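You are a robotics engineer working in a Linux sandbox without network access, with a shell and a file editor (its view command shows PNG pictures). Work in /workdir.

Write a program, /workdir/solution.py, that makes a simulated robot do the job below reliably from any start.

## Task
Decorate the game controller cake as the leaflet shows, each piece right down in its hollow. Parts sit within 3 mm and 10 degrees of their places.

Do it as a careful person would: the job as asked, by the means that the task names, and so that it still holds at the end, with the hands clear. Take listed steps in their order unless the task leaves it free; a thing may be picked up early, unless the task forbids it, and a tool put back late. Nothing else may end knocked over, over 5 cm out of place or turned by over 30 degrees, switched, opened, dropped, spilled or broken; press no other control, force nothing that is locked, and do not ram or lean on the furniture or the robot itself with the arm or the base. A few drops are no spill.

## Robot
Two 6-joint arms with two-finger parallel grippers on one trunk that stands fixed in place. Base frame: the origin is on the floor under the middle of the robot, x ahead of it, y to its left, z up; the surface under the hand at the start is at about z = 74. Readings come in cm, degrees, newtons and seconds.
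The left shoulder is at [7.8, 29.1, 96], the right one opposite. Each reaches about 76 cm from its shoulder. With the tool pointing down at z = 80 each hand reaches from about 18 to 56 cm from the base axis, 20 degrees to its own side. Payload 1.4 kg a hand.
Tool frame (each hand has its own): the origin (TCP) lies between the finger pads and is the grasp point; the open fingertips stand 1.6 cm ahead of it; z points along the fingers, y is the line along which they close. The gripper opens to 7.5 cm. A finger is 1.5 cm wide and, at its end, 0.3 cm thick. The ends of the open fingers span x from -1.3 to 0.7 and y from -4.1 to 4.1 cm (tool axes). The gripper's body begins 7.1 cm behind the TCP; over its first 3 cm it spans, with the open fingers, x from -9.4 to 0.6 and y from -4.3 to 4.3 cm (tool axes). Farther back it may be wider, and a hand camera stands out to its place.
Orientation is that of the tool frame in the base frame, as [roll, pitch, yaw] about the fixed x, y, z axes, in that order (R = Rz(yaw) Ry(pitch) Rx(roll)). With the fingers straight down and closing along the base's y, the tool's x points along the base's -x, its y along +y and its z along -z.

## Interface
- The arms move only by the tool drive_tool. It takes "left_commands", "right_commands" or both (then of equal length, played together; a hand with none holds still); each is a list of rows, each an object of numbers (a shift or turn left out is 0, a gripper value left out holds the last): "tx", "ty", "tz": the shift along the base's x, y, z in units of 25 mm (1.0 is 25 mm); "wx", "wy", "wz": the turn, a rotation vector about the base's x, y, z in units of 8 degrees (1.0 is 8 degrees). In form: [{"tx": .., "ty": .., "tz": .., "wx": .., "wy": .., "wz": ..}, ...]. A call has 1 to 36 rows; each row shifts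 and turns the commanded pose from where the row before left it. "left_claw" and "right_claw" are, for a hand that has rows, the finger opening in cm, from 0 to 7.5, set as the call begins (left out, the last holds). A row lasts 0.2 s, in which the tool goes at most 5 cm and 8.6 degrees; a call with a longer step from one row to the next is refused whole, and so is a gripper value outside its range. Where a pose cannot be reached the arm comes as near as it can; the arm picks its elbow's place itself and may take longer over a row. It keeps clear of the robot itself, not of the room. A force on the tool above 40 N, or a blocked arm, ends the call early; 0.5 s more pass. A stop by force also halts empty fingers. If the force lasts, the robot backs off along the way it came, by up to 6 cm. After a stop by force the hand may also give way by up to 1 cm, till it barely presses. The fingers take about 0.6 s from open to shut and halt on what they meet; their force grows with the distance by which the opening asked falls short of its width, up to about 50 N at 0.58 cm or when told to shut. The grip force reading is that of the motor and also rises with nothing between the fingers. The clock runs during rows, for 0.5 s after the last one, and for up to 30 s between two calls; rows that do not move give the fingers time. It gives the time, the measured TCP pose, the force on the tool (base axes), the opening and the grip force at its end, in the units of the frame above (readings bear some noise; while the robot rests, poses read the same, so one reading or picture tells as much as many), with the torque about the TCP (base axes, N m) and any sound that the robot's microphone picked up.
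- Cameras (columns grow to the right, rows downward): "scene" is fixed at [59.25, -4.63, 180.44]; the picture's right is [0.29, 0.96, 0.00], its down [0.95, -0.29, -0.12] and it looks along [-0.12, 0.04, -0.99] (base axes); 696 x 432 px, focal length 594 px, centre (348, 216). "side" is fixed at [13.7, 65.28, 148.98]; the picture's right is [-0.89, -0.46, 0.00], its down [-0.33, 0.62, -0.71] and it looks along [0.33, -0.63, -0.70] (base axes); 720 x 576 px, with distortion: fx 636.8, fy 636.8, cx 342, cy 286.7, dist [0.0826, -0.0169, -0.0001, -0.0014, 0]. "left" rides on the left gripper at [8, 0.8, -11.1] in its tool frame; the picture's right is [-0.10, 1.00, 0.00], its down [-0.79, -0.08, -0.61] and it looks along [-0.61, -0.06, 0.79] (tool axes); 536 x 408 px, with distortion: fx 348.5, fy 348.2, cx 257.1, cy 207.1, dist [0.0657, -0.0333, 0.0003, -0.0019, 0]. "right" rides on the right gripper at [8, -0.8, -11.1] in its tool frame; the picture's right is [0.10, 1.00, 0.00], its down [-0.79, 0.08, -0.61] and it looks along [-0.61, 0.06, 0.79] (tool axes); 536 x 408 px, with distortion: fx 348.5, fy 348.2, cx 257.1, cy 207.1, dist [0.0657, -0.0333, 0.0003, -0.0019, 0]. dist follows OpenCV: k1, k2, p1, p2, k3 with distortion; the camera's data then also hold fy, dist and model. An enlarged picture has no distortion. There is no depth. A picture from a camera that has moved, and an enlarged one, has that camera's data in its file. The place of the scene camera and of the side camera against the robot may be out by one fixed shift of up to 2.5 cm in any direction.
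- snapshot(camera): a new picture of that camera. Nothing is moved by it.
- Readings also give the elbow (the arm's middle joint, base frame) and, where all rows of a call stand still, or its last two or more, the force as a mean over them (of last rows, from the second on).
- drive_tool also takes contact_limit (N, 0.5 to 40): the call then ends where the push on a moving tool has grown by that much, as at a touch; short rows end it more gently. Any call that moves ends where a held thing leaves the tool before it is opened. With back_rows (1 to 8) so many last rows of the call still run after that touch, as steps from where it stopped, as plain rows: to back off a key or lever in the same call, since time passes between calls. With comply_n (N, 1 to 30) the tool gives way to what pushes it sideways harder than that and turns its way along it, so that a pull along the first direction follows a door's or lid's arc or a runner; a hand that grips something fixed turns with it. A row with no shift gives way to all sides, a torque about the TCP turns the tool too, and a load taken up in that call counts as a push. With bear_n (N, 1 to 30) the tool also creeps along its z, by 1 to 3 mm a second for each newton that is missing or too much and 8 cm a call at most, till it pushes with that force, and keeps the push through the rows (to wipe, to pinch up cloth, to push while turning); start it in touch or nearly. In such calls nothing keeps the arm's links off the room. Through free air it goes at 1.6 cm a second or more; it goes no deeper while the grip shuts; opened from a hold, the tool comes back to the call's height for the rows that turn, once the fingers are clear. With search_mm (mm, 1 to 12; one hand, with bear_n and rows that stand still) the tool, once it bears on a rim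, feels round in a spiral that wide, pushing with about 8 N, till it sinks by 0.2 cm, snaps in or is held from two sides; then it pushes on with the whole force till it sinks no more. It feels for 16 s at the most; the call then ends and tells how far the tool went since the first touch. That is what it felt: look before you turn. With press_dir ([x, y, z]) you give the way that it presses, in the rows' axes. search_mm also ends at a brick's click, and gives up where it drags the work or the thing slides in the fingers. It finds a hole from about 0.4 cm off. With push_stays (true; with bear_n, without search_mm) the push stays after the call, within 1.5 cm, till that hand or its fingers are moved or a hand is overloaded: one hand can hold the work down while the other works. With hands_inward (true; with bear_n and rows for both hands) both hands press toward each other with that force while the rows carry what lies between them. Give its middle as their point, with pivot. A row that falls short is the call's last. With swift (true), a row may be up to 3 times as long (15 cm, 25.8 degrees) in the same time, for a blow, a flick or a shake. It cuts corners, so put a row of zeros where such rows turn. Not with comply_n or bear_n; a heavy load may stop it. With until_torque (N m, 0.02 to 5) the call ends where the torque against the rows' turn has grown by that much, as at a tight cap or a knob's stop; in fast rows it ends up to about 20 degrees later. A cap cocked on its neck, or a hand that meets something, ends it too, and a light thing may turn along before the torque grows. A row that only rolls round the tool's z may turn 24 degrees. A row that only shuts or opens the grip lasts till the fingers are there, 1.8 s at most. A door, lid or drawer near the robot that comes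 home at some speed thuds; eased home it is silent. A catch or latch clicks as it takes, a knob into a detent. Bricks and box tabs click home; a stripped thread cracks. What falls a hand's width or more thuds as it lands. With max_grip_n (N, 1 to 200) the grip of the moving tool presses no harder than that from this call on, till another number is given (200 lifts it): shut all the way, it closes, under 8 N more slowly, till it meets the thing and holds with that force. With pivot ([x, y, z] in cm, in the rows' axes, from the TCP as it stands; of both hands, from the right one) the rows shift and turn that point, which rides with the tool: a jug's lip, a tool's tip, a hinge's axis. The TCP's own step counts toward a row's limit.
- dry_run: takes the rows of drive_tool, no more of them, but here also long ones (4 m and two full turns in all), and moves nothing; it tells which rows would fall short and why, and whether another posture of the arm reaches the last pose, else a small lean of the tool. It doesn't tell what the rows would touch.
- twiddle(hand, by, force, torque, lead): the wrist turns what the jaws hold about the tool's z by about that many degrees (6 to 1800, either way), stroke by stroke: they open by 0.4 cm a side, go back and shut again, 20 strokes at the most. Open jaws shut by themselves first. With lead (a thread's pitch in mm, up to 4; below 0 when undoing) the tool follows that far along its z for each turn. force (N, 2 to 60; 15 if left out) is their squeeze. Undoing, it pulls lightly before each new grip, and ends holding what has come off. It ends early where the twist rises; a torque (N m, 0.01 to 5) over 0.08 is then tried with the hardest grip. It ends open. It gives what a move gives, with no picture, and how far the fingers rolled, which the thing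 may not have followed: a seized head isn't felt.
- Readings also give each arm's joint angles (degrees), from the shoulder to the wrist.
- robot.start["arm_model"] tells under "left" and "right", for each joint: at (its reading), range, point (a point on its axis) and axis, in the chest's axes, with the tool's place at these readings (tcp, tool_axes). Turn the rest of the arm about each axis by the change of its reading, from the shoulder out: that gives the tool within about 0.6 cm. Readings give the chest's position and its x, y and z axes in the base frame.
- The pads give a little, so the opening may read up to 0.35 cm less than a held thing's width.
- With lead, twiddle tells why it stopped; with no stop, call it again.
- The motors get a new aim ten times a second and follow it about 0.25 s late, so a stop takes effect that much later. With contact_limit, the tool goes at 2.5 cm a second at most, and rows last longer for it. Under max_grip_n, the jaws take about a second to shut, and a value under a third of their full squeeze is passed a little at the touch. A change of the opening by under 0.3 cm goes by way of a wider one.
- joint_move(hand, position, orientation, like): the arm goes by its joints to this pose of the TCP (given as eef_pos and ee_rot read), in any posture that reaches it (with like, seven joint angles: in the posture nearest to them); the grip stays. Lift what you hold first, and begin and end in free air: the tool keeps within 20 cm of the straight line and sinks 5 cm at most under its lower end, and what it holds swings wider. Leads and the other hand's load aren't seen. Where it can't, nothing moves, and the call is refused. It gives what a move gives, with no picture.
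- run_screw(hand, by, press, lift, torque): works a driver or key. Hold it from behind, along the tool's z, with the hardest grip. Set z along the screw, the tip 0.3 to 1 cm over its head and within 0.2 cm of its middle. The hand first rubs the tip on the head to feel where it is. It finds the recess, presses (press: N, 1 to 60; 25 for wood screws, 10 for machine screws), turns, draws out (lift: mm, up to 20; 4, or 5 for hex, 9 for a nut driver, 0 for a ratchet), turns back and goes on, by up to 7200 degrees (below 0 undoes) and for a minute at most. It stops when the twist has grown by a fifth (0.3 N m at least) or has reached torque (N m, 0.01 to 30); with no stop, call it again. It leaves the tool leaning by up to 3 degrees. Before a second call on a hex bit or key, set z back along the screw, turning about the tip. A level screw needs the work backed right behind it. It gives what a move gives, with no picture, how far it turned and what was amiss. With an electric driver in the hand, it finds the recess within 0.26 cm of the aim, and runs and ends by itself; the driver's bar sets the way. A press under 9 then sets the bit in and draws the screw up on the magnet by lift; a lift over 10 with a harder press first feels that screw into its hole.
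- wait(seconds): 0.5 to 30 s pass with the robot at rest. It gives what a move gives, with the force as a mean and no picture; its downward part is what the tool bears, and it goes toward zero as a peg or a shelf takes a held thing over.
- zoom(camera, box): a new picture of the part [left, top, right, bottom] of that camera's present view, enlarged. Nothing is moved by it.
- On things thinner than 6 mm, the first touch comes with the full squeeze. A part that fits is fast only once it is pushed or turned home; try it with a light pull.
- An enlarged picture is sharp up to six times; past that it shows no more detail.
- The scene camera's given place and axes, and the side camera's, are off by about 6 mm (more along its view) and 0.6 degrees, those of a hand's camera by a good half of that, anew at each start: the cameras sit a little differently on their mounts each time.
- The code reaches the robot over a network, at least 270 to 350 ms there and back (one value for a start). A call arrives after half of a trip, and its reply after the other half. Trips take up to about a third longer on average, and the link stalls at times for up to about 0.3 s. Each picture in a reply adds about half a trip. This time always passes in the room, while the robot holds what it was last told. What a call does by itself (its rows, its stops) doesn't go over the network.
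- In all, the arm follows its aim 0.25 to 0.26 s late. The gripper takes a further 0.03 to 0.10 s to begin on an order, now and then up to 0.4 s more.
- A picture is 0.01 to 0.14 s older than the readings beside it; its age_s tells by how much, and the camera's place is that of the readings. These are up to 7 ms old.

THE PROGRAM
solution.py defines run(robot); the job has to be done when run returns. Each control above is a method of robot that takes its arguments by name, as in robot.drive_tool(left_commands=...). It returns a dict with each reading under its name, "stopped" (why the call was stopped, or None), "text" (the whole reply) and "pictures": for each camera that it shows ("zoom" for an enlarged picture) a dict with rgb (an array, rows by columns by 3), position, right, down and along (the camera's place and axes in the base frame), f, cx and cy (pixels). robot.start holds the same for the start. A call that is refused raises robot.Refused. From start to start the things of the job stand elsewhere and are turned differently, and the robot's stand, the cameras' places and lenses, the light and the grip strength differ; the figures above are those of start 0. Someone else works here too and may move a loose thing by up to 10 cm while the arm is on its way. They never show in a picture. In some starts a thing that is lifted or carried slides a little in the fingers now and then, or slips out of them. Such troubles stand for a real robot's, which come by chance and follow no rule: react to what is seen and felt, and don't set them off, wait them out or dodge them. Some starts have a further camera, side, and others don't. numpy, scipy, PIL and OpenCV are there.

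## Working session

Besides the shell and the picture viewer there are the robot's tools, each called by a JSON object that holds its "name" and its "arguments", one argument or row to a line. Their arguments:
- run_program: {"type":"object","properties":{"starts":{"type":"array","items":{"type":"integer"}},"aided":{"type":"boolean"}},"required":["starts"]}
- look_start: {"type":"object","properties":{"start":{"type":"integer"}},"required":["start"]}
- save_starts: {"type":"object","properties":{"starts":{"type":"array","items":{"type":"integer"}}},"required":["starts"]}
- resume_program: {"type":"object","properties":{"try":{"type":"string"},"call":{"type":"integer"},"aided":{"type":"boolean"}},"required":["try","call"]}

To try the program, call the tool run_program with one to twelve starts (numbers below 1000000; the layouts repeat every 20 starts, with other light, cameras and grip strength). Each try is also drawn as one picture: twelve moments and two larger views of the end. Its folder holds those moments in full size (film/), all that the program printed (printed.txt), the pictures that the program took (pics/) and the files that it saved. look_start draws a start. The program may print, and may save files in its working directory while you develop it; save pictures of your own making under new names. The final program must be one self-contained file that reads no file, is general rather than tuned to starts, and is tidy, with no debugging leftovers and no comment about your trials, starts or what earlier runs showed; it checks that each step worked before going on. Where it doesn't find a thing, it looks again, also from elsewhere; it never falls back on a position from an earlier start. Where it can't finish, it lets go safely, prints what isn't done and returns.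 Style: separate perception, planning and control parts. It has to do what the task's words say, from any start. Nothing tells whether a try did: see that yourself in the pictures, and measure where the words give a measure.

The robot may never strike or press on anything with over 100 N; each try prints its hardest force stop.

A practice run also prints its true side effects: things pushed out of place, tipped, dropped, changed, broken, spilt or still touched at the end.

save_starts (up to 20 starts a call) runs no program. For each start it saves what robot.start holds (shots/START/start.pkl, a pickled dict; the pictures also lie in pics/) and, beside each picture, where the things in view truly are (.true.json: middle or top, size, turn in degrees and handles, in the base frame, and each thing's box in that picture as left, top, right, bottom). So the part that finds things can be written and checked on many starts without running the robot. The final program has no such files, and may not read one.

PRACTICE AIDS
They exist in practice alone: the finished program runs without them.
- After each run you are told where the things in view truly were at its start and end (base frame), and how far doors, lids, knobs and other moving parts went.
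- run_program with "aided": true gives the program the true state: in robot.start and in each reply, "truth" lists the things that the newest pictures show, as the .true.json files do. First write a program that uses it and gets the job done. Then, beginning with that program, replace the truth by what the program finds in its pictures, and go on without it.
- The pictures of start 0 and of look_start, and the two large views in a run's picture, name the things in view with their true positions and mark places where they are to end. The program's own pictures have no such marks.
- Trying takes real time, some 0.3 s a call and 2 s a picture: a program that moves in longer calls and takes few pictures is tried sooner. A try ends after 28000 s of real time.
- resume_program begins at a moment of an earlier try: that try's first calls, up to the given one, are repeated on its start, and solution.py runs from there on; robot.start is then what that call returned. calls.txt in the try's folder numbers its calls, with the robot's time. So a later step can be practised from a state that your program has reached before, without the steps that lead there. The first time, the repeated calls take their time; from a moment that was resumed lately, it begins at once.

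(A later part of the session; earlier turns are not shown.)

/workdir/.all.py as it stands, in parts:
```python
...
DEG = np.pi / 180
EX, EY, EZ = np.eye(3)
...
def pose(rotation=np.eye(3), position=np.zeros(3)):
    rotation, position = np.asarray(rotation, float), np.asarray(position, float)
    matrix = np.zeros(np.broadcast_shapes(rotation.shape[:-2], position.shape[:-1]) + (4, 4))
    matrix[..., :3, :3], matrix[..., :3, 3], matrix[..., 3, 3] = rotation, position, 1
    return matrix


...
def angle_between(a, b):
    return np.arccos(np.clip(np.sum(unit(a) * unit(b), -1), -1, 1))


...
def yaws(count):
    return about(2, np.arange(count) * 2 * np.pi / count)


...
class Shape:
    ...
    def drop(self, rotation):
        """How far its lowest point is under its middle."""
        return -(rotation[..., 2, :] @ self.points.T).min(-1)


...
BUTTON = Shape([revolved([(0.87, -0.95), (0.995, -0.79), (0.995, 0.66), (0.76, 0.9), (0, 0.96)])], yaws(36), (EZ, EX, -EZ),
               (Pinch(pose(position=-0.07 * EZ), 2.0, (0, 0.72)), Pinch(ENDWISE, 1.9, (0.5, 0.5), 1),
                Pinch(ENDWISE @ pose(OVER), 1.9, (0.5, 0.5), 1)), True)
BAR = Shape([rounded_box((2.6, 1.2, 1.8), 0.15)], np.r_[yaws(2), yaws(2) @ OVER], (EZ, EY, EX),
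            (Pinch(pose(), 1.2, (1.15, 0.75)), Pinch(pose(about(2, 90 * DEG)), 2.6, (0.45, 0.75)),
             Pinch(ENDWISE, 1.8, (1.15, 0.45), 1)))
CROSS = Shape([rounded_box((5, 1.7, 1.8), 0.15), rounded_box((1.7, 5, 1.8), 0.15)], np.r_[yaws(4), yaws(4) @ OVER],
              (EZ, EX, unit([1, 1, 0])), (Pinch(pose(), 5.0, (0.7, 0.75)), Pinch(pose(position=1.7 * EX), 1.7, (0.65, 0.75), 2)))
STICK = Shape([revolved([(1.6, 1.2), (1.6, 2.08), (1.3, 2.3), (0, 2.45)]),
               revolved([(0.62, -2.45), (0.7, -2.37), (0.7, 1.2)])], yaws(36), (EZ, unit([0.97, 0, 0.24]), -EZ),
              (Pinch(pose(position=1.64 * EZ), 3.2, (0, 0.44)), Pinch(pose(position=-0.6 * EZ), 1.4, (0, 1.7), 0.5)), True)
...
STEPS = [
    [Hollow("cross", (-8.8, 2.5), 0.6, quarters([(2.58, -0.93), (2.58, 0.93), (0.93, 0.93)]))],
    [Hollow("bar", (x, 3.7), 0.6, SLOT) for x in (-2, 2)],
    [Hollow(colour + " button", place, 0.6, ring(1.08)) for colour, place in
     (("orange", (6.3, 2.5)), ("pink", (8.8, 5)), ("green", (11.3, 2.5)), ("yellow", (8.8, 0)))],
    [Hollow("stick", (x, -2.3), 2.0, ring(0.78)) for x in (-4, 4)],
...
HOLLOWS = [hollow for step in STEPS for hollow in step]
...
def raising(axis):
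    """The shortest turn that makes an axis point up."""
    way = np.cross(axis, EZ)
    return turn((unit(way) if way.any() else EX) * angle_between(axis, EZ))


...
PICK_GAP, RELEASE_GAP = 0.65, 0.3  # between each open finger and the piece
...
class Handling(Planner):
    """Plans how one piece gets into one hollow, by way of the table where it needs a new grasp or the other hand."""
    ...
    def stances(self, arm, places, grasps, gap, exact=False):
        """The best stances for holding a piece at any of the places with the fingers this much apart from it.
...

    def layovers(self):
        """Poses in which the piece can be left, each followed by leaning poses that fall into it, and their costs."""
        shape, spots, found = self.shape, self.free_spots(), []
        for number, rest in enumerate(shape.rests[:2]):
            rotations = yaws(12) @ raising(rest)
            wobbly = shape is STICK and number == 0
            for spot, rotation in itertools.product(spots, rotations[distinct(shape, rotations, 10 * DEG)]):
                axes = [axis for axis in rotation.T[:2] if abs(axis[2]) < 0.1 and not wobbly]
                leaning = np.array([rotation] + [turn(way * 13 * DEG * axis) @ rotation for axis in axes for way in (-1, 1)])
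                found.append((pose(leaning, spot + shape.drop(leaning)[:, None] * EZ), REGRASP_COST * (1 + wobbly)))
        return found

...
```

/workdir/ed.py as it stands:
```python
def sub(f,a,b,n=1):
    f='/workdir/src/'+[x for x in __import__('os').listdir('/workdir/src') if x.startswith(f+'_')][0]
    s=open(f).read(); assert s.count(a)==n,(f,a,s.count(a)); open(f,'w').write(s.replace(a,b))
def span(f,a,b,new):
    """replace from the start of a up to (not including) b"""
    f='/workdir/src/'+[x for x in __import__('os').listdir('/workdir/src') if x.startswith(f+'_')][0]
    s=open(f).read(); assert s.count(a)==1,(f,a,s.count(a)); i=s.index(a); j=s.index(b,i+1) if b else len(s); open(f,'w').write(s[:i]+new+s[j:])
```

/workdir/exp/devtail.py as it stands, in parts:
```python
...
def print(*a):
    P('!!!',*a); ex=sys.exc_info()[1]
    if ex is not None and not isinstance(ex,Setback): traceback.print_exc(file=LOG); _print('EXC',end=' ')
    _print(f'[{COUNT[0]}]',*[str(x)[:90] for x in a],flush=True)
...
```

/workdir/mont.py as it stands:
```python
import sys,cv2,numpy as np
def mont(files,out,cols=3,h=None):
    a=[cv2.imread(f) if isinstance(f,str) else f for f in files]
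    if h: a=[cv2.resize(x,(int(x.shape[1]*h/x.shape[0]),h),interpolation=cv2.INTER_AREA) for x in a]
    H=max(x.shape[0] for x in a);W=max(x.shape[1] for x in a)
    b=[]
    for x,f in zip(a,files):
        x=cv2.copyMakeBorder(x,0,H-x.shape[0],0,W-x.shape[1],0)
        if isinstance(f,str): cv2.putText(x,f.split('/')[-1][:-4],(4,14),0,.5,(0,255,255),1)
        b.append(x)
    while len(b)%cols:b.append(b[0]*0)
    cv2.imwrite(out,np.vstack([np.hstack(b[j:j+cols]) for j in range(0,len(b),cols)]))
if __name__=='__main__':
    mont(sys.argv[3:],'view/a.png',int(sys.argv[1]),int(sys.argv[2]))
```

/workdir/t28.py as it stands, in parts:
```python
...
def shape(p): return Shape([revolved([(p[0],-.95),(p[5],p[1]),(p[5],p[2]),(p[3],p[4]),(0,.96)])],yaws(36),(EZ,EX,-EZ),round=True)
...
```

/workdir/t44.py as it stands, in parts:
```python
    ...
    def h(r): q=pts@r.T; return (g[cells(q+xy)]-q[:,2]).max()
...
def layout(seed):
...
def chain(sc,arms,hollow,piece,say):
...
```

View /workdir/view/a.png

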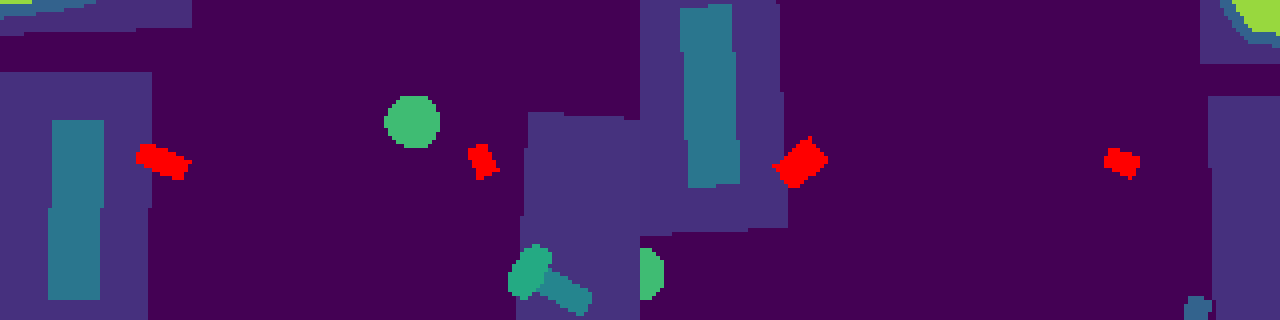

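```bash
cd /workdir; cat > t51.py <<'E'
from t44 import *
for seed,hi in((45,1),(65,2),(95,2),(189,1)):
    run,sc,arms=layout(seed)
    for hollow in [h for step in STEPS for h in sorted(step,key=lambda h:-(sc.cake@h.seat())[0,3])]:
        seat=sc.cake@hollow.seat(); piece=min((p for p in sc.pieces if p.name==hollow.piece and p not in sc.filled.values()),key=lambda p:np.linalg.norm(p.pose[:3,3]-seat[:3,3]))
        if HOLLOWS.index(hollow)==hi: break
        piece.pose=seat; sc.filled[hollow]=piece
    H=Handling(sc,arms,piece,hollow,[]); G=H.grasps
    picks=np.array([H.stances(a,piece.pose,G,PICK_GAP).costs for a in arms]); L,onward=H.prospects
    print(seed,'picks',np.isfinite(picks).sum(1),'direct',np.isfinite(H.direct).sum(1),'onward',np.isfinite(onward).sum(1),'layovers',len(L),'/',len(H.layovers()),'of',len(G.costs),'both',np.isfinite(picks+onward).sum(1))
    for w in(1.2,1.8,2.6):
        for k in(0,1):
            m=(G.widths==w); ang=lambda s:sorted(set(np.round(angle_between(np.abs(G.tools[s][:,:3,2]),EX if w!=2.6 else EZ)/DEG).astype(int).tolist()))
            if np.isfinite(picks[k][m]).any(): print('   w',w,'arm',k,'pick',ang(m&np.isfinite(picks[k])),'onward',ang(m&np.isfinite(onward[k])))
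    print(chain(sc,arms,hollow,piece,False))
E
python t51.py
```

```text
45 picks [43  0] direct [ 8 60] onward [704 704] layovers 72 / 72 of 1512 both [0 0]
   w 1.2 arm 0 pick [0, 8, 15] onward [23, 30, 38, 45, 52, 60, 68, 75, 82, 90]
('NO GRASP', [])
65 picks [152   0] direct [ 92 162] onward [704 704] layovers 72 / 72 of 1512 both [0 0]
   w 1.2 arm 0 pick [0, 8, 15, 23, 30, 38] onward [23, 30, 38, 45, 52, 60, 68, 75, 82, 90]
   w 1.8 arm 0 pick [0, 8, 15, 23] onward [38, 45, 52, 60, 68, 75, 82, 90]
('NO GRASP', [])
95 picks [10  0] direct [ 36 184] onward [704 704] layovers 72 / 72 of 1512 both [0 0]
   w 1.8 arm 0 pick [15, 23, 30] onward [38, 45, 52, 60, 68, 75, 82, 90]
('NO GRASP', [])
189 picks [322   1] direct [17 45] onward [704 704] layovers 72 / 72 of 1512 both [52  1]
   w 1.2 arm 0 pick [0, 8, 15, 23, 30, 38, 45, 52] onward [23, 30, 38, 45, 52, 60, 68, 75, 82, 90]
   w 1.2 arm 1 pick [52] onward [23, 30, 38, 45, 52, 60, 68, 75, 82, 90]
   w 1.8 arm 0 pick [0, 8, 15, 23, 30, 38, 45, 52] onward [38, 45, 52, 60, 68, 75, 82, 90]
('NO WAY TO PICK', [])
```

```bash
cd /workdir; cat > e_tmp.py <<'E'
from ed import *
sub('g','''        for number, rest in enumerate(shape.rests[:2]):
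            rotations = yaws(12) @ raising(rest)
            wobbly = shape is STICK and number == 0
''','''        for rest in shape.rests[:3 if shape is BAR else 2]:
            rotations = yaws(12) @ raising(rest)
            wobbly = shape.drop(rotations[0]) > 0.4 * shape.size.max() and not np.allclose(shape.size, shape.size[0], 0.3)
''')
E
python - <<'E'
from dev import *
for s in (BAR,BUTTON,CROSS,STICK): print(s.size,[round(float(s.drop(raising(r))),2) for r in s.rests],s.rests)
E
cat > e_tmp.py <<'E'
from ed import *
sub('g','''        for number, rest in enumerate(shape.rests[:2]):
            rotations = yaws(12) @ raising(rest)
            wobbly = shape is STICK and number == 0
''','''        for number, rest in enumerate(shape.rests[:3 if shape is BAR else 2]):
            rotations = yaws(12) @ raising(rest)
            wobbly = number == (0 if shape is STICK else 2)  # it stands on its end
''')
E
python e_tmp.py; rm e_tmp.py; time python t51.py | grep -v "^  "; python t47.py 189 1 | cut -c1-220 | head -12
```

```text
[2.6 1.2 1.8] [0.9, 0.6, 1.3] (array([0., 0., 1.]), array([0., 1., 0.]), array([1., 0., 0.]))
[1.99 1.99 1.91] [0.95, 1.0, 0.96] (array([0., 0., 1.]), array([1., 0., 0.]), array([-0., -0., -1.]))
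[5.  5.  1.8] [0.9, 2.5, 2.31] (array([0., 0., 1.]), array([1., 0., 0.]), array([0.71, 0.71, 0.  ]))
[3.2 3.2 4.9] [2.45, 1.26, 2.45] (array([0., 0., 1.]), array([0.97, 0.  , 0.24]), array([-0., -0., -1.]))
45 picks [43  0] direct [ 8 60] onward [1006 1006] layovers 108 / 108 of 1512 both [31  0]
('ok', ['l w1.2 tips 0.62 rest 0.82 bend 62/106', 'r w1.2 tips 1.39 rest 1.54 bend 102/45'])
65 picks [152   0] direct [ 92 162] onward [1006 1006] layovers 108 / 108 of 1512 both [152   0]
('ok', ['l w1.2 tips 0.85 rest 1.30 bend 73/118', 'l w1.2 tips 1.38 rest 1.43 bend 105/138', 'r w1.2 tips 1.13 rest 3.21 bend 73/56'])
95 picks [10  0] direct [ 36 184] onward [1006 1006] layovers 108 / 108 of 1512 both [10  0]
('ok', ['l w1.8 tips 0.49 rest 0.75 bend 38/73', 'l w1.2 tips 1.39 rest 1.54 bend 144/90', 'r w1.2 tips 1.13 rest 3.21 bend 59/78'])
189 picks [322   1] direct [17 45] onward [1006 1006] layovers 108 / 108 of 1512 both [322   1]
('NO WAY TO PICK', [])
start [ -5.   -15.18 117.    73.18   0.     0.  ] goal [ 67.13  40.56  79.82  12.13 -30.57 -27.59] home [ -5.   -15.18 117.    73.18   0.     0.  ] [ 22.62 -32.39  98.12] [35.23 18.38 89.33]
gap [3.32 3.32 3.32 3.32 3.32 3.32 3.32 3.32 3.32 3.32 3.32 3.32 3.32 3.32 3.32 3.32 3.32 3.32 3.32 3.32 3.32 3.32 3.32 3.32 3.32 3.32 3.32 3.32 3.32 2.57 1.57] 0.8171713910540531
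room [12.82 14.82 16.82 18.82 20.82 22.82 24.83 26.83 28.83 30.83 32.83 34.83 36.84 38.84 40.84 42.84 44.84 46.84 48.85 50.85 52.85 54.85 56.85 57.2  55.99 54.77 53.55 52.33
 51.11 49.89 48.67]
other 3.290928858519351
gap [3.32 3.32 3.32 3.32 3.32 3.32 3.32 3.32 3.32 3.32 3.32 3.32 3.32 3.32 3.32 3.32 3.32 3.32 3.32 3.32 3.32 3.32 3.32 3.32 3.08 0.82] 0.8171713910540531
room [12.82  9.31  5.8   6.63  9.64 12.64 15.64 18.64 21.65 24.65 27.65 30.65 33.66 36.66 39.66 42.66 45.66 48.67 51.67 54.67 52.94 51.11 49.28 48.06 48.06 48.06]
other 2.731201966383864
gap [3.32 3.32 3.32 3.32 3.32 3.32 3.32 3.32 3.32 3.32 3.32 3.32 3.32 3.32 3.32 3.32 3.32 3.32 3.32 3.32 3.32 3.32 3.32 3.32 3.32 3.32 3.32 3.32 3.32 3.32 3.32 3.32 1.38] 0.8171713910540531
room [12.82 10.68  8.54  6.41  4.27  2.14  0.    2.63  5.25  7.88 10.51 13.13 15.76 18.38 21.01 23.64 26.26 28.89 31.52 34.14 36.77 39.4  42.02 44.65 47.28 49.9  48.67 48.06
 48.06 48.06 48.06 48.06 48.06]
other 2.7338458595602226
real	1m24.611s
user	1m24.155s
sys	0m0.626s
```

```bash
cd /workdir; ls; ls runs | tail -5; wc -l src/*; cat build.sh
```

```text
__pycache__
bexp.sh
build.sh
data
dev.py
ed.py
exp
lay.py
mont.py
mv.py
mv2.py
mv3.py
mv4.py
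mv5.py
mv6.py
pics
plot.py
runs
shots
solution.py
src
start0
t1.py
t10.py
t11.py
t12.py
t13.py
t14.py
t15.py
t16.py
t17.py
t18.py
t19.py
t2.py
t20.py
t21.py
t22.py
t23.py
t24.py
t25.py
t26.py
t27.py
t28.py
t29.py
t3.py
t30.py
t31.py
t32.py
t33.py
t34.py
t35.py
t36.py
t37.py
t38.py
t39.py
t4.py
t40.py
t41.py
t42.py
t43.py
t44.py
t45.py
t46.py
t47.py
t48.py
t49.py
t5.py
t50.py
t51.py
t6.py
t7.py
t8.py
t9.py
tr.py
v0.py
view
027_start60
027_start62
027_start63
027_start64
027_start68
   158 src/a_geometry.py
   181 src/b_models.py
   362 src/c_vision.py
   139 src/d_calibration.py
   436 src/e_scene.py
   353 src/g_planning.py
   216 src/h_control.py
   480 src/i_job.py
  2325 total
#!/bin/bash
# build.sh [final|verbose] [extra file]
cd /workdir
if [ "$1" = final ]; then cat src/[a-z]_*.py > solution.py
else (echo "import os; os.environ['OMP_NUM_THREADS']=os.environ['OPENBLAS_NUM_THREADS']='1'"; cat src/[a-z]_*.py; [ "$1" = verbose ] && echo "VERBOSE=True" || echo "VERBOSE=False"; [ -n "$2" ] && cat $2; cat exp/devtail.py) > solution.py; fi
python -m py_compile solution.py && wc -l solution.py
```

```bash
cd /workdir; cat src/a_geometry.py src/b_models.py
```

```text
import itertools
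from contextlib import suppress
from dataclasses import dataclass, field, replace
from functools import cache, cached_property

import cv2
import numpy as np
from scipy import ndimage
from scipy.linalg import block_diag
from scipy.optimize import least_squares
from scipy.spatial.transform import Rotation

# =====================================================================================================================
# Geometry. Lengths are in cm, angles in radians, poses are 4 x 4 matrices.
# =====================================================================================================================

DEG = np.pi / 180
EX, EY, EZ = np.eye(3)
SHOULDER = 1  # the number of the first pitch joint


class Setback(Exception):
    """Something went otherwise than planned; it is worth looking again and making a new plan."""


def unit(v):
    v = np.asarray(v, float)
    return v / np.maximum(np.linalg.norm(v, axis=-1, keepdims=True), 1e-12)


def turn(vector):
    """Rotation matrix (or matrices) of a rotation vector (or vectors)."""
    return Rotation.from_rotvec(np.asarray(vector, float)).as_matrix()


def turn_vector(matrix):
    return Rotation.from_matrix(matrix).as_rotvec()


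def about(axis, angle):
    """Rotations about the x, y or z axis (0, 1 or 2) by an array of angles."""
    c, s = np.cos(angle), np.sin(angle)
    i, j = (axis + 1) % 3, (axis + 2) % 3
    matrix = np.zeros(np.shape(angle) + (3, 3))
    matrix[..., axis, axis] = 1
    matrix[..., i, i], matrix[..., i, j], matrix[..., j, i], matrix[..., j, j] = c, -s, s, c
    return matrix


def pose(rotation=np.eye(3), position=np.zeros(3)):
    rotation, position = np.asarray(rotation, float), np.asarray(position, float)
    matrix = np.zeros(np.broadcast_shapes(rotation.shape[:-2], position.shape[:-1]) + (4, 4))
    matrix[..., :3, :3], matrix[..., :3, 3], matrix[..., 3, 3] = rotation, position, 1
    return matrix


def inverse(matrix):
    rotation = np.swapaxes(matrix[..., :3, :3], -1, -2)
    return pose(rotation, -(rotation @ matrix[..., :3, 3:])[..., 0])


def carry(matrix, points):
    """The points of a frame, seen from outside it."""
    return np.asarray(points, float) @ np.swapaxes(matrix[..., :3, :3], -1, -2) + matrix[..., None, :3, 3]


def shifted(matrix, shift):
    return pose(matrix[..., :3, :3], matrix[..., :3, 3] + shift)


def nudged(matrix, step):
    """The pose shifted by step[:3] and turned about its own origin by step[3:], both in outer axes."""
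    return pose(turn(step[3:]) @ matrix[:3, :3], matrix[:3, 3] + step[:3])


def difference(to, start):
    """The step that nudges the pose `start` to the pose `to`."""
    return np.r_[to[:3, 3] - start[:3, 3], turn_vector(to[:3, :3] @ start[:3, :3].T)]


def angle_between(a, b):
    return np.arccos(np.clip(np.sum(unit(a) * unit(b), -1), -1, 1))


def wrapped(angle):
    return (angle + np.pi) % (2 * np.pi) - np.pi


class Kinematics:
    """Closed-form kinematics of one arm.

    Its six angles are the swing, three pitches, the side lean and the roll; all are signed alike for both arms.
    """

    DOWN = np.diag([-1.0, 1.0, -1.0])
    MOVING = [0, 1, 3, 4, 5, 6]

    def __init__(self, model, chest):
        points, axes = np.array(model["point"])[self.MOVING], np.array(model["axis"])[self.MOVING]
        tool = np.array(model["tool_axes"]).T
        out = np.cross(axes[1], EZ)
        along = np.linalg.lstsq(np.c_[axes[4], -axes[5]], points[5] - points[4], rcond=None)[0][0]
        wrist = points[4] + along * axes[4]
        links = [points[2] - points[1], points[3] - points[2], wrist - points[3]]
        self.base = np.r_[points[0, :2], points[1, 2]] + chest
        self.offset = (points[1] - points[0]) @ out
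        self.lengths = np.linalg.norm(links, axis=1)
        self.tcp = tool.T @ (model["tcp"] - wrist)
        self.sign = np.sign([axes[0, 2], 1, 1, 1, axes[4] @ np.cross(links[2], axes[1]), -axes[5] @ tool[:, 2]])
        self.zero = np.array([0, 0, 0, 0, 90, 0])
        at = self.from_readings(model["at"])
        self.crank = at[1] + at[2] - np.arctan2(links[1] @ out, links[1][2])
        ends = [self.from_readings(end) for end in np.array(model["range"]).T]
        self.low, self.high = np.min(ends, 0) + 2 * DEG, np.max(ends, 0) - 2 * DEG
        self.low[2] = max(self.low[2], self.crank + 18 * DEG)  # the elbow is never to be straight

    def from_readings(self, degrees):
        return self.sign * (np.array(degrees)[self.MOVING] - self.zero) * DEG

    def to_readings(self, q):
        return np.insert(self.sign * q / DEG + self.zero, 2, 0)

    def joints(self, q):
        """Places of the shoulder, the elbow, the wrist's pitch joint and the wrist's centre: (..., 4, 3)."""
        out = np.stack([np.cos(q[..., 0]), np.sin(q[..., 0]), 0 * q[..., 0]], -1)
        pitches = np.cumsum(q[..., 1:4], -1) - [0, self.crank, 0]
        links = self.lengths[:, None] * (np.sin(pitches)[..., None] * out[..., None, :] + np.cos(pitches)[..., None] * EZ)
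        shoulder = (self.base + self.offset * out)[..., None, :]
        return np.concatenate([shoulder, shoulder + np.cumsum(links, -2)], -2)

    def forward(self, q):
        q = np.asarray(q, float)
        rotation = (about(2, q[..., 0]) @ about(1, q[..., 1:4].sum(-1) - np.pi) @ about(0, q[..., 4])
                    @ about(2, q[..., 5]) @ self.DOWN)
        return pose(rotation, self.joints(q)[..., 3, :] + rotation @ self.tcp)

    def solve(self, tool):
        """Elbow-up angles for tool poses; NaN where the arm is too short."""
        wrist = tool[..., :3, 3] - tool[..., :3, :3] @ self.tcp - self.base
        swing = np.arctan2(wrist[..., 1], wrist[..., 0])
        m = about(2, -swing) @ tool[..., :3, :3] @ self.DOWN
        pitch = np.arctan2(m[..., 0, 2], m[..., 2, 2]) + np.pi
        lean, roll = -np.arcsin(np.clip(m[..., 1, 2], -1, 1)), np.arctan2(m[..., 1, 0], m[..., 1, 1])
        a, b, c = self.lengths
        out = np.hypot(wrist[..., 0], wrist[..., 1]) - self.offset - c * np.sin(pitch)
        up = wrist[..., 2] - c * np.cos(pitch)
        cosine = (out ** 2 + up ** 2 - a * a - b * b) / (2 * a * b)
        bend = np.arccos(np.where(np.abs(cosine) <= 1, cosine, np.nan))
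        shoulder = np.arctan2(out, up) - np.arctan2(b * np.sin(bend), a + b * np.cos(bend))
        elbow = bend + self.crank
        return np.stack([swing, shoulder, elbow, pitch - shoulder - elbow, lean, roll], -1)

    def room(self, q):
        """How far the angles are from the nearest end of their ranges."""
        return np.nan_to_num(np.minimum(q - self.low, self.high - q), nan=-1.0).min(-1)

    def limited(self, q):
        return np.clip(q, self.low, self.high)

# =====================================================================================================================
# Shapes of the pieces, the cake and the gripper, and what the leaflet asks for.
# =====================================================================================================================


def revolved(profile):
    """Points of a round body about the z axis, from (radius, height) pairs."""
    angles = np.linspace(0, 2 * np.pi, 32, endpoint=False)
    return np.array([(r * np.cos(a), r * np.sin(a), z) for r, z in profile for a in angles])


def rounded_box(size, radius):
    signs = np.array(list(itertools.product((-1, 1), repeat=3)))
    ways = unit(list(itertools.product((0, 1), repeat=3))[1:])
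    return (signs[:, None] * (np.array(size) / 2 - radius + radius * ways)).reshape(-1, 3)


def yaws(count):
    return about(2, np.arange(count) * 2 * np.pi / count)


@dataclass
class Pinch:
    """Two opposite faces, or lines, at which fingers can hold a shape; they lie along x and z of the frame."""

    frame: np.ndarray
    width: float
    half: tuple  # half their size along x and z
    cost: float = 0.0


@dataclass(eq=False)
class Shape:
    """A union of convex parts about its middle, with z up when it stands as it should."""

    parts: list
    alike: np.ndarray = field(default_factory=lambda: yaws(1))  # turns that leave it looking the same
    rests: tuple = ()  # its axes that point up when it lies still on a level surface, the upright one first
    pinches: tuple = ()
    round: bool = False

    def __post_init__(self):
        self.points = np.vstack(self.parts)
        self.size = np.ptp(self.points, axis=0)
        self.radius = np.linalg.norm(self.points, axis=1).max()

    def area(self):
        """About how large its main colour shows from any side."""
        return 1.1 * np.prod(np.ptp(self.parts[0] if self.round else self.points, axis=0)) ** (2 / 3)

    def drop(self, rotation):
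        """How far its lowest point is under its middle."""
        return -(rotation[..., 2, :] @ self.points.T).min(-1)


OVER = about(0, np.pi)
ENDWISE = pose(about(0, 90 * DEG))  # pinched by top and bottom, a piece can only be taken to where there is more room
BUTTON = Shape([revolved([(0.87, -0.95), (0.995, -0.79), (0.995, 0.66), (0.76, 0.9), (0, 0.96)])], yaws(36), (EZ, EX, -EZ),
               (Pinch(pose(position=-0.07 * EZ), 2.0, (0, 0.72)), Pinch(ENDWISE, 1.9, (0.5, 0.5), 1),
                Pinch(ENDWISE @ pose(OVER), 1.9, (0.5, 0.5), 1)), True)
BAR = Shape([rounded_box((2.6, 1.2, 1.8), 0.15)], np.r_[yaws(2), yaws(2) @ OVER], (EZ, EY, EX),
            (Pinch(pose(), 1.2, (1.15, 0.75)), Pinch(pose(about(2, 90 * DEG)), 2.6, (0.45, 0.75)),
             Pinch(ENDWISE, 1.8, (1.15, 0.45), 1)))
CROSS = Shape([rounded_box((5, 1.7, 1.8), 0.15), rounded_box((1.7, 5, 1.8), 0.15)], np.r_[yaws(4), yaws(4) @ OVER],
              (EZ, EX, unit([1, 1, 0])), (Pinch(pose(), 5.0, (0.7, 0.75)), Pinch(pose(position=1.7 * EX), 1.7, (0.65, 0.75), 2)))
STICK = Shape([revolved([(1.6, 1.2), (1.6, 2.08), (1.3, 2.3), (0, 2.45)]),
               revolved([(0.62, -2.45), (0.7, -2.37), (0.7, 1.2)])], yaws(36), (EZ, unit([0.97, 0, 0.24]), -EZ),
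              (Pinch(pose(position=1.64 * EZ), 3.2, (0, 0.44)), Pinch(pose(position=-0.6 * EZ), 1.4, (0, 1.7), 0.5)), True)
BOARD = Shape([rounded_box((17, 19, 1), 0.2)])
HOLDER = Shape([rounded_box((11, 3, 1.8), 0.05)])
HOLDER_ON_BOARD = pose(position=(0, 5, 1.4))


@dataclass(eq=False)
class Thing:
    name: str
    shape: Shape
    colours: tuple  # for each part of the shape, the names of the colours that it may show
    pose: np.ndarray = None
    sure: bool = False  # whether the pose is from a close look, with nothing having happened since

    def parts(self):
        return [carry(self.pose, part) for part in self.shape.parts]


@dataclass(eq=False)
class Hollow:
    """A hollow in the cake's frame: x along the cake toward the buttons, y away from the grips, z = 0 at the top."""

    piece: str
    place: tuple
    depth: float
    rim: np.ndarray  # counterclockwise, about the place

    def seat(self):
        """The pose of its piece when that is right down in it."""
        return pose(position=(*self.place, PIECES[self.piece][0].size[2] / 2 - self.depth))

    def rim_points(self):
        return np.c_[self.rim + self.place, np.zeros(len(self.rim))]


def ring(radius):
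    return revolved([(radius, 0)])[:, :2]


def quarters(corners):
    return np.vstack([np.array(corners) @ rotation[:2, :2].T for rotation in yaws(4)])


PIECES = {"cross": (CROSS, ("black", "black")), "bar": (BAR, ("white",)), "stick": (STICK, ("brown", "tan")),
          **{colour + " button": (BUTTON, (colour,)) for colour in ("orange", "pink", "green", "yellow", "red")}}
SLOT = np.array([(1.38, -0.68), (1.38, 0.68), (-1.38, 0.68), (-1.38, -0.68)])
STEPS = [
    [Hollow("cross", (-8.8, 2.5), 0.6, quarters([(2.58, -0.93), (2.58, 0.93), (0.93, 0.93)]))],
    [Hollow("bar", (x, 3.7), 0.6, SLOT) for x in (-2, 2)],
    [Hollow(colour + " button", place, 0.6, ring(1.08)) for colour, place in
     (("orange", (6.3, 2.5)), ("pink", (8.8, 5)), ("green", (11.3, 2.5)), ("yellow", (8.8, 0)))],
    [Hollow("stick", (x, -2.3), 2.0, ring(0.78)) for x in (-4, 4)],
]
HOLLOWS = [hollow for step in STEPS for hollow in step]

TABLE_LEVEL, CAKE_HEIGHT, TRAY_HEIGHT = 74.0, 6.0, 0.9
CAKE_HALF = np.array([(0, -5.7), (6.5, -6), (7.8, -6.4), (9.9, -8.2), (11.2, -8.5), (12.7, -8.2), (13.8, -7), (14.2, -4.3),
                      (13.6, 2.9), (12.6, 5.7), (11.4, 7), (9.5, 7.9), (7.5, 7.95), (3.5, 6.9)])
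CAKE_TOP = np.c_[np.r_[CAKE_HALF, CAKE_HALF[:0:-1] * [-1, 1]], np.zeros(2 * len(CAKE_HALF) - 1)]
CAKE_BODY = np.r_[CAKE_TOP, CAKE_TOP * 1.05 - (CAKE_HEIGHT - TRAY_HEIGHT) * EZ]
TRAY = rounded_box((32, 21, TRAY_HEIGHT), 0) + (TRAY_HEIGHT / 2 - CAKE_HEIGHT) * EZ

# Sections of a finger from the tip back: z, the two ends in x, and its thickness at these two ends.
FINGER = np.array([(1.6, 0.55, -0.6, 0.25, 0.25), (-1.4, 0.6, -3.4, 0.8, 0.8), (-3.5, 0.6, -5.35, 1.75, 1.2),
                   (-4.5, 0.6, -6.85, 2.15, 1.5), (-5.2, 0.6, -9.3, 2.45, 1.5), (-7.4, 0.6, -9.3, 2.7, 2.7)])


def finger_parts(opening):
    sections = [np.array([(near, 0, z), (far, 0, z), (near, thick, z), (far, thin, z)]) + opening / 2 * EY
                for z, near, far, thick, thin in FINGER]
    return [np.r_[a, b] * [1, side, 1] for a, b in zip(sections, sections[1:]) for side in (-1, 1)]


def gripper_parts(opening):
    """Convex parts of the gripper in the tool's frame: the fingers, the body and the wrist."""
    body = rounded_box((10, 2 * max(4.3, opening / 2 + 2.7), 4.4), 0) + [-4.4, 0, -7.9]
    wrist = rounded_box((10, 7, 12), 1.5) + [-6, 0, -16]
    return finger_parts(opening) + [body, wrist]


def lattice(xs, ys, zs):
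    return np.array(list(itertools.product(xs, ys, zs)), float)


def finger_section(z):
    """The two ends of a finger in x, and its thickness there, at these depths."""
    return [np.interp(-z, -FINGER[:, 0], column) for column in FINGER[:, 1:].T]


def gripper_surface():
    """Points all over the shut gripper and its camera, from the fingertips back, and the way each moves on opening."""
    z = np.array([1.6, 1.1, 0.4, -0.5, -1.4, -2.4, -3.5, -4.8])
    near, far, thick, thin = finger_section(z)
    lines = [(near, thick), (far, thin), (near, 0 * z), (far, 0 * z)]
    finger = np.stack([np.c_[x, y + 1e-6, z] * [1, side, 1] for x, y in lines for side in (-1, 1)], 1).reshape(-1, 3)
    moving = np.r_[finger, lattice((0.6, -4.4, -9.4), (-2.7, 2.7), (-6.5,))]
    fixed = np.r_[lattice(np.linspace(0.6, -9.4, 4), np.linspace(-4.3, 4.3, 4), (-5.7,)),
                  lattice((1.5, -10), (-3, 3), (-10, -16)), lattice((5,), (-1.5, 1.5), (-13,)), CAMERA_BOX]
    return np.r_[moving, fixed], np.r_[np.sign(moving) * EY, 0 * fixed]


def gripper_points(openings, count=None):
    points, ways = GRIPPER_SURFACE
    return points[:count] + np.asarray(openings)[..., None, None] / 2 * ways[:count]


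CAMERA_BOX = lattice((-1.1, 1.1), (-1.9, 1.9), (-1.1, 1.1)) @ about(1, 37 * DEG) + [8.65, 0, -11.9]
GRIPPER_SURFACE, TIP_POINTS = gripper_surface(), 24
# Balls that hold the hand, in the tool's frame, and the radius of those that hold the links.
HAND_BALLS = np.array([(-1, 0, -1.5, 4.5), (-4.4, 0, -7, 7), (-3, 0, -14, 7), (8, 0, -12.5, 3.2)])
LINK_RADIUS = 5.5
HAND_MIDDLE = (-3, 0, -12)  # of its weight
BEAM = lattice((0, 18), (-46, 46), (76, 87.5))  # on which the arms stand, with a margin
```

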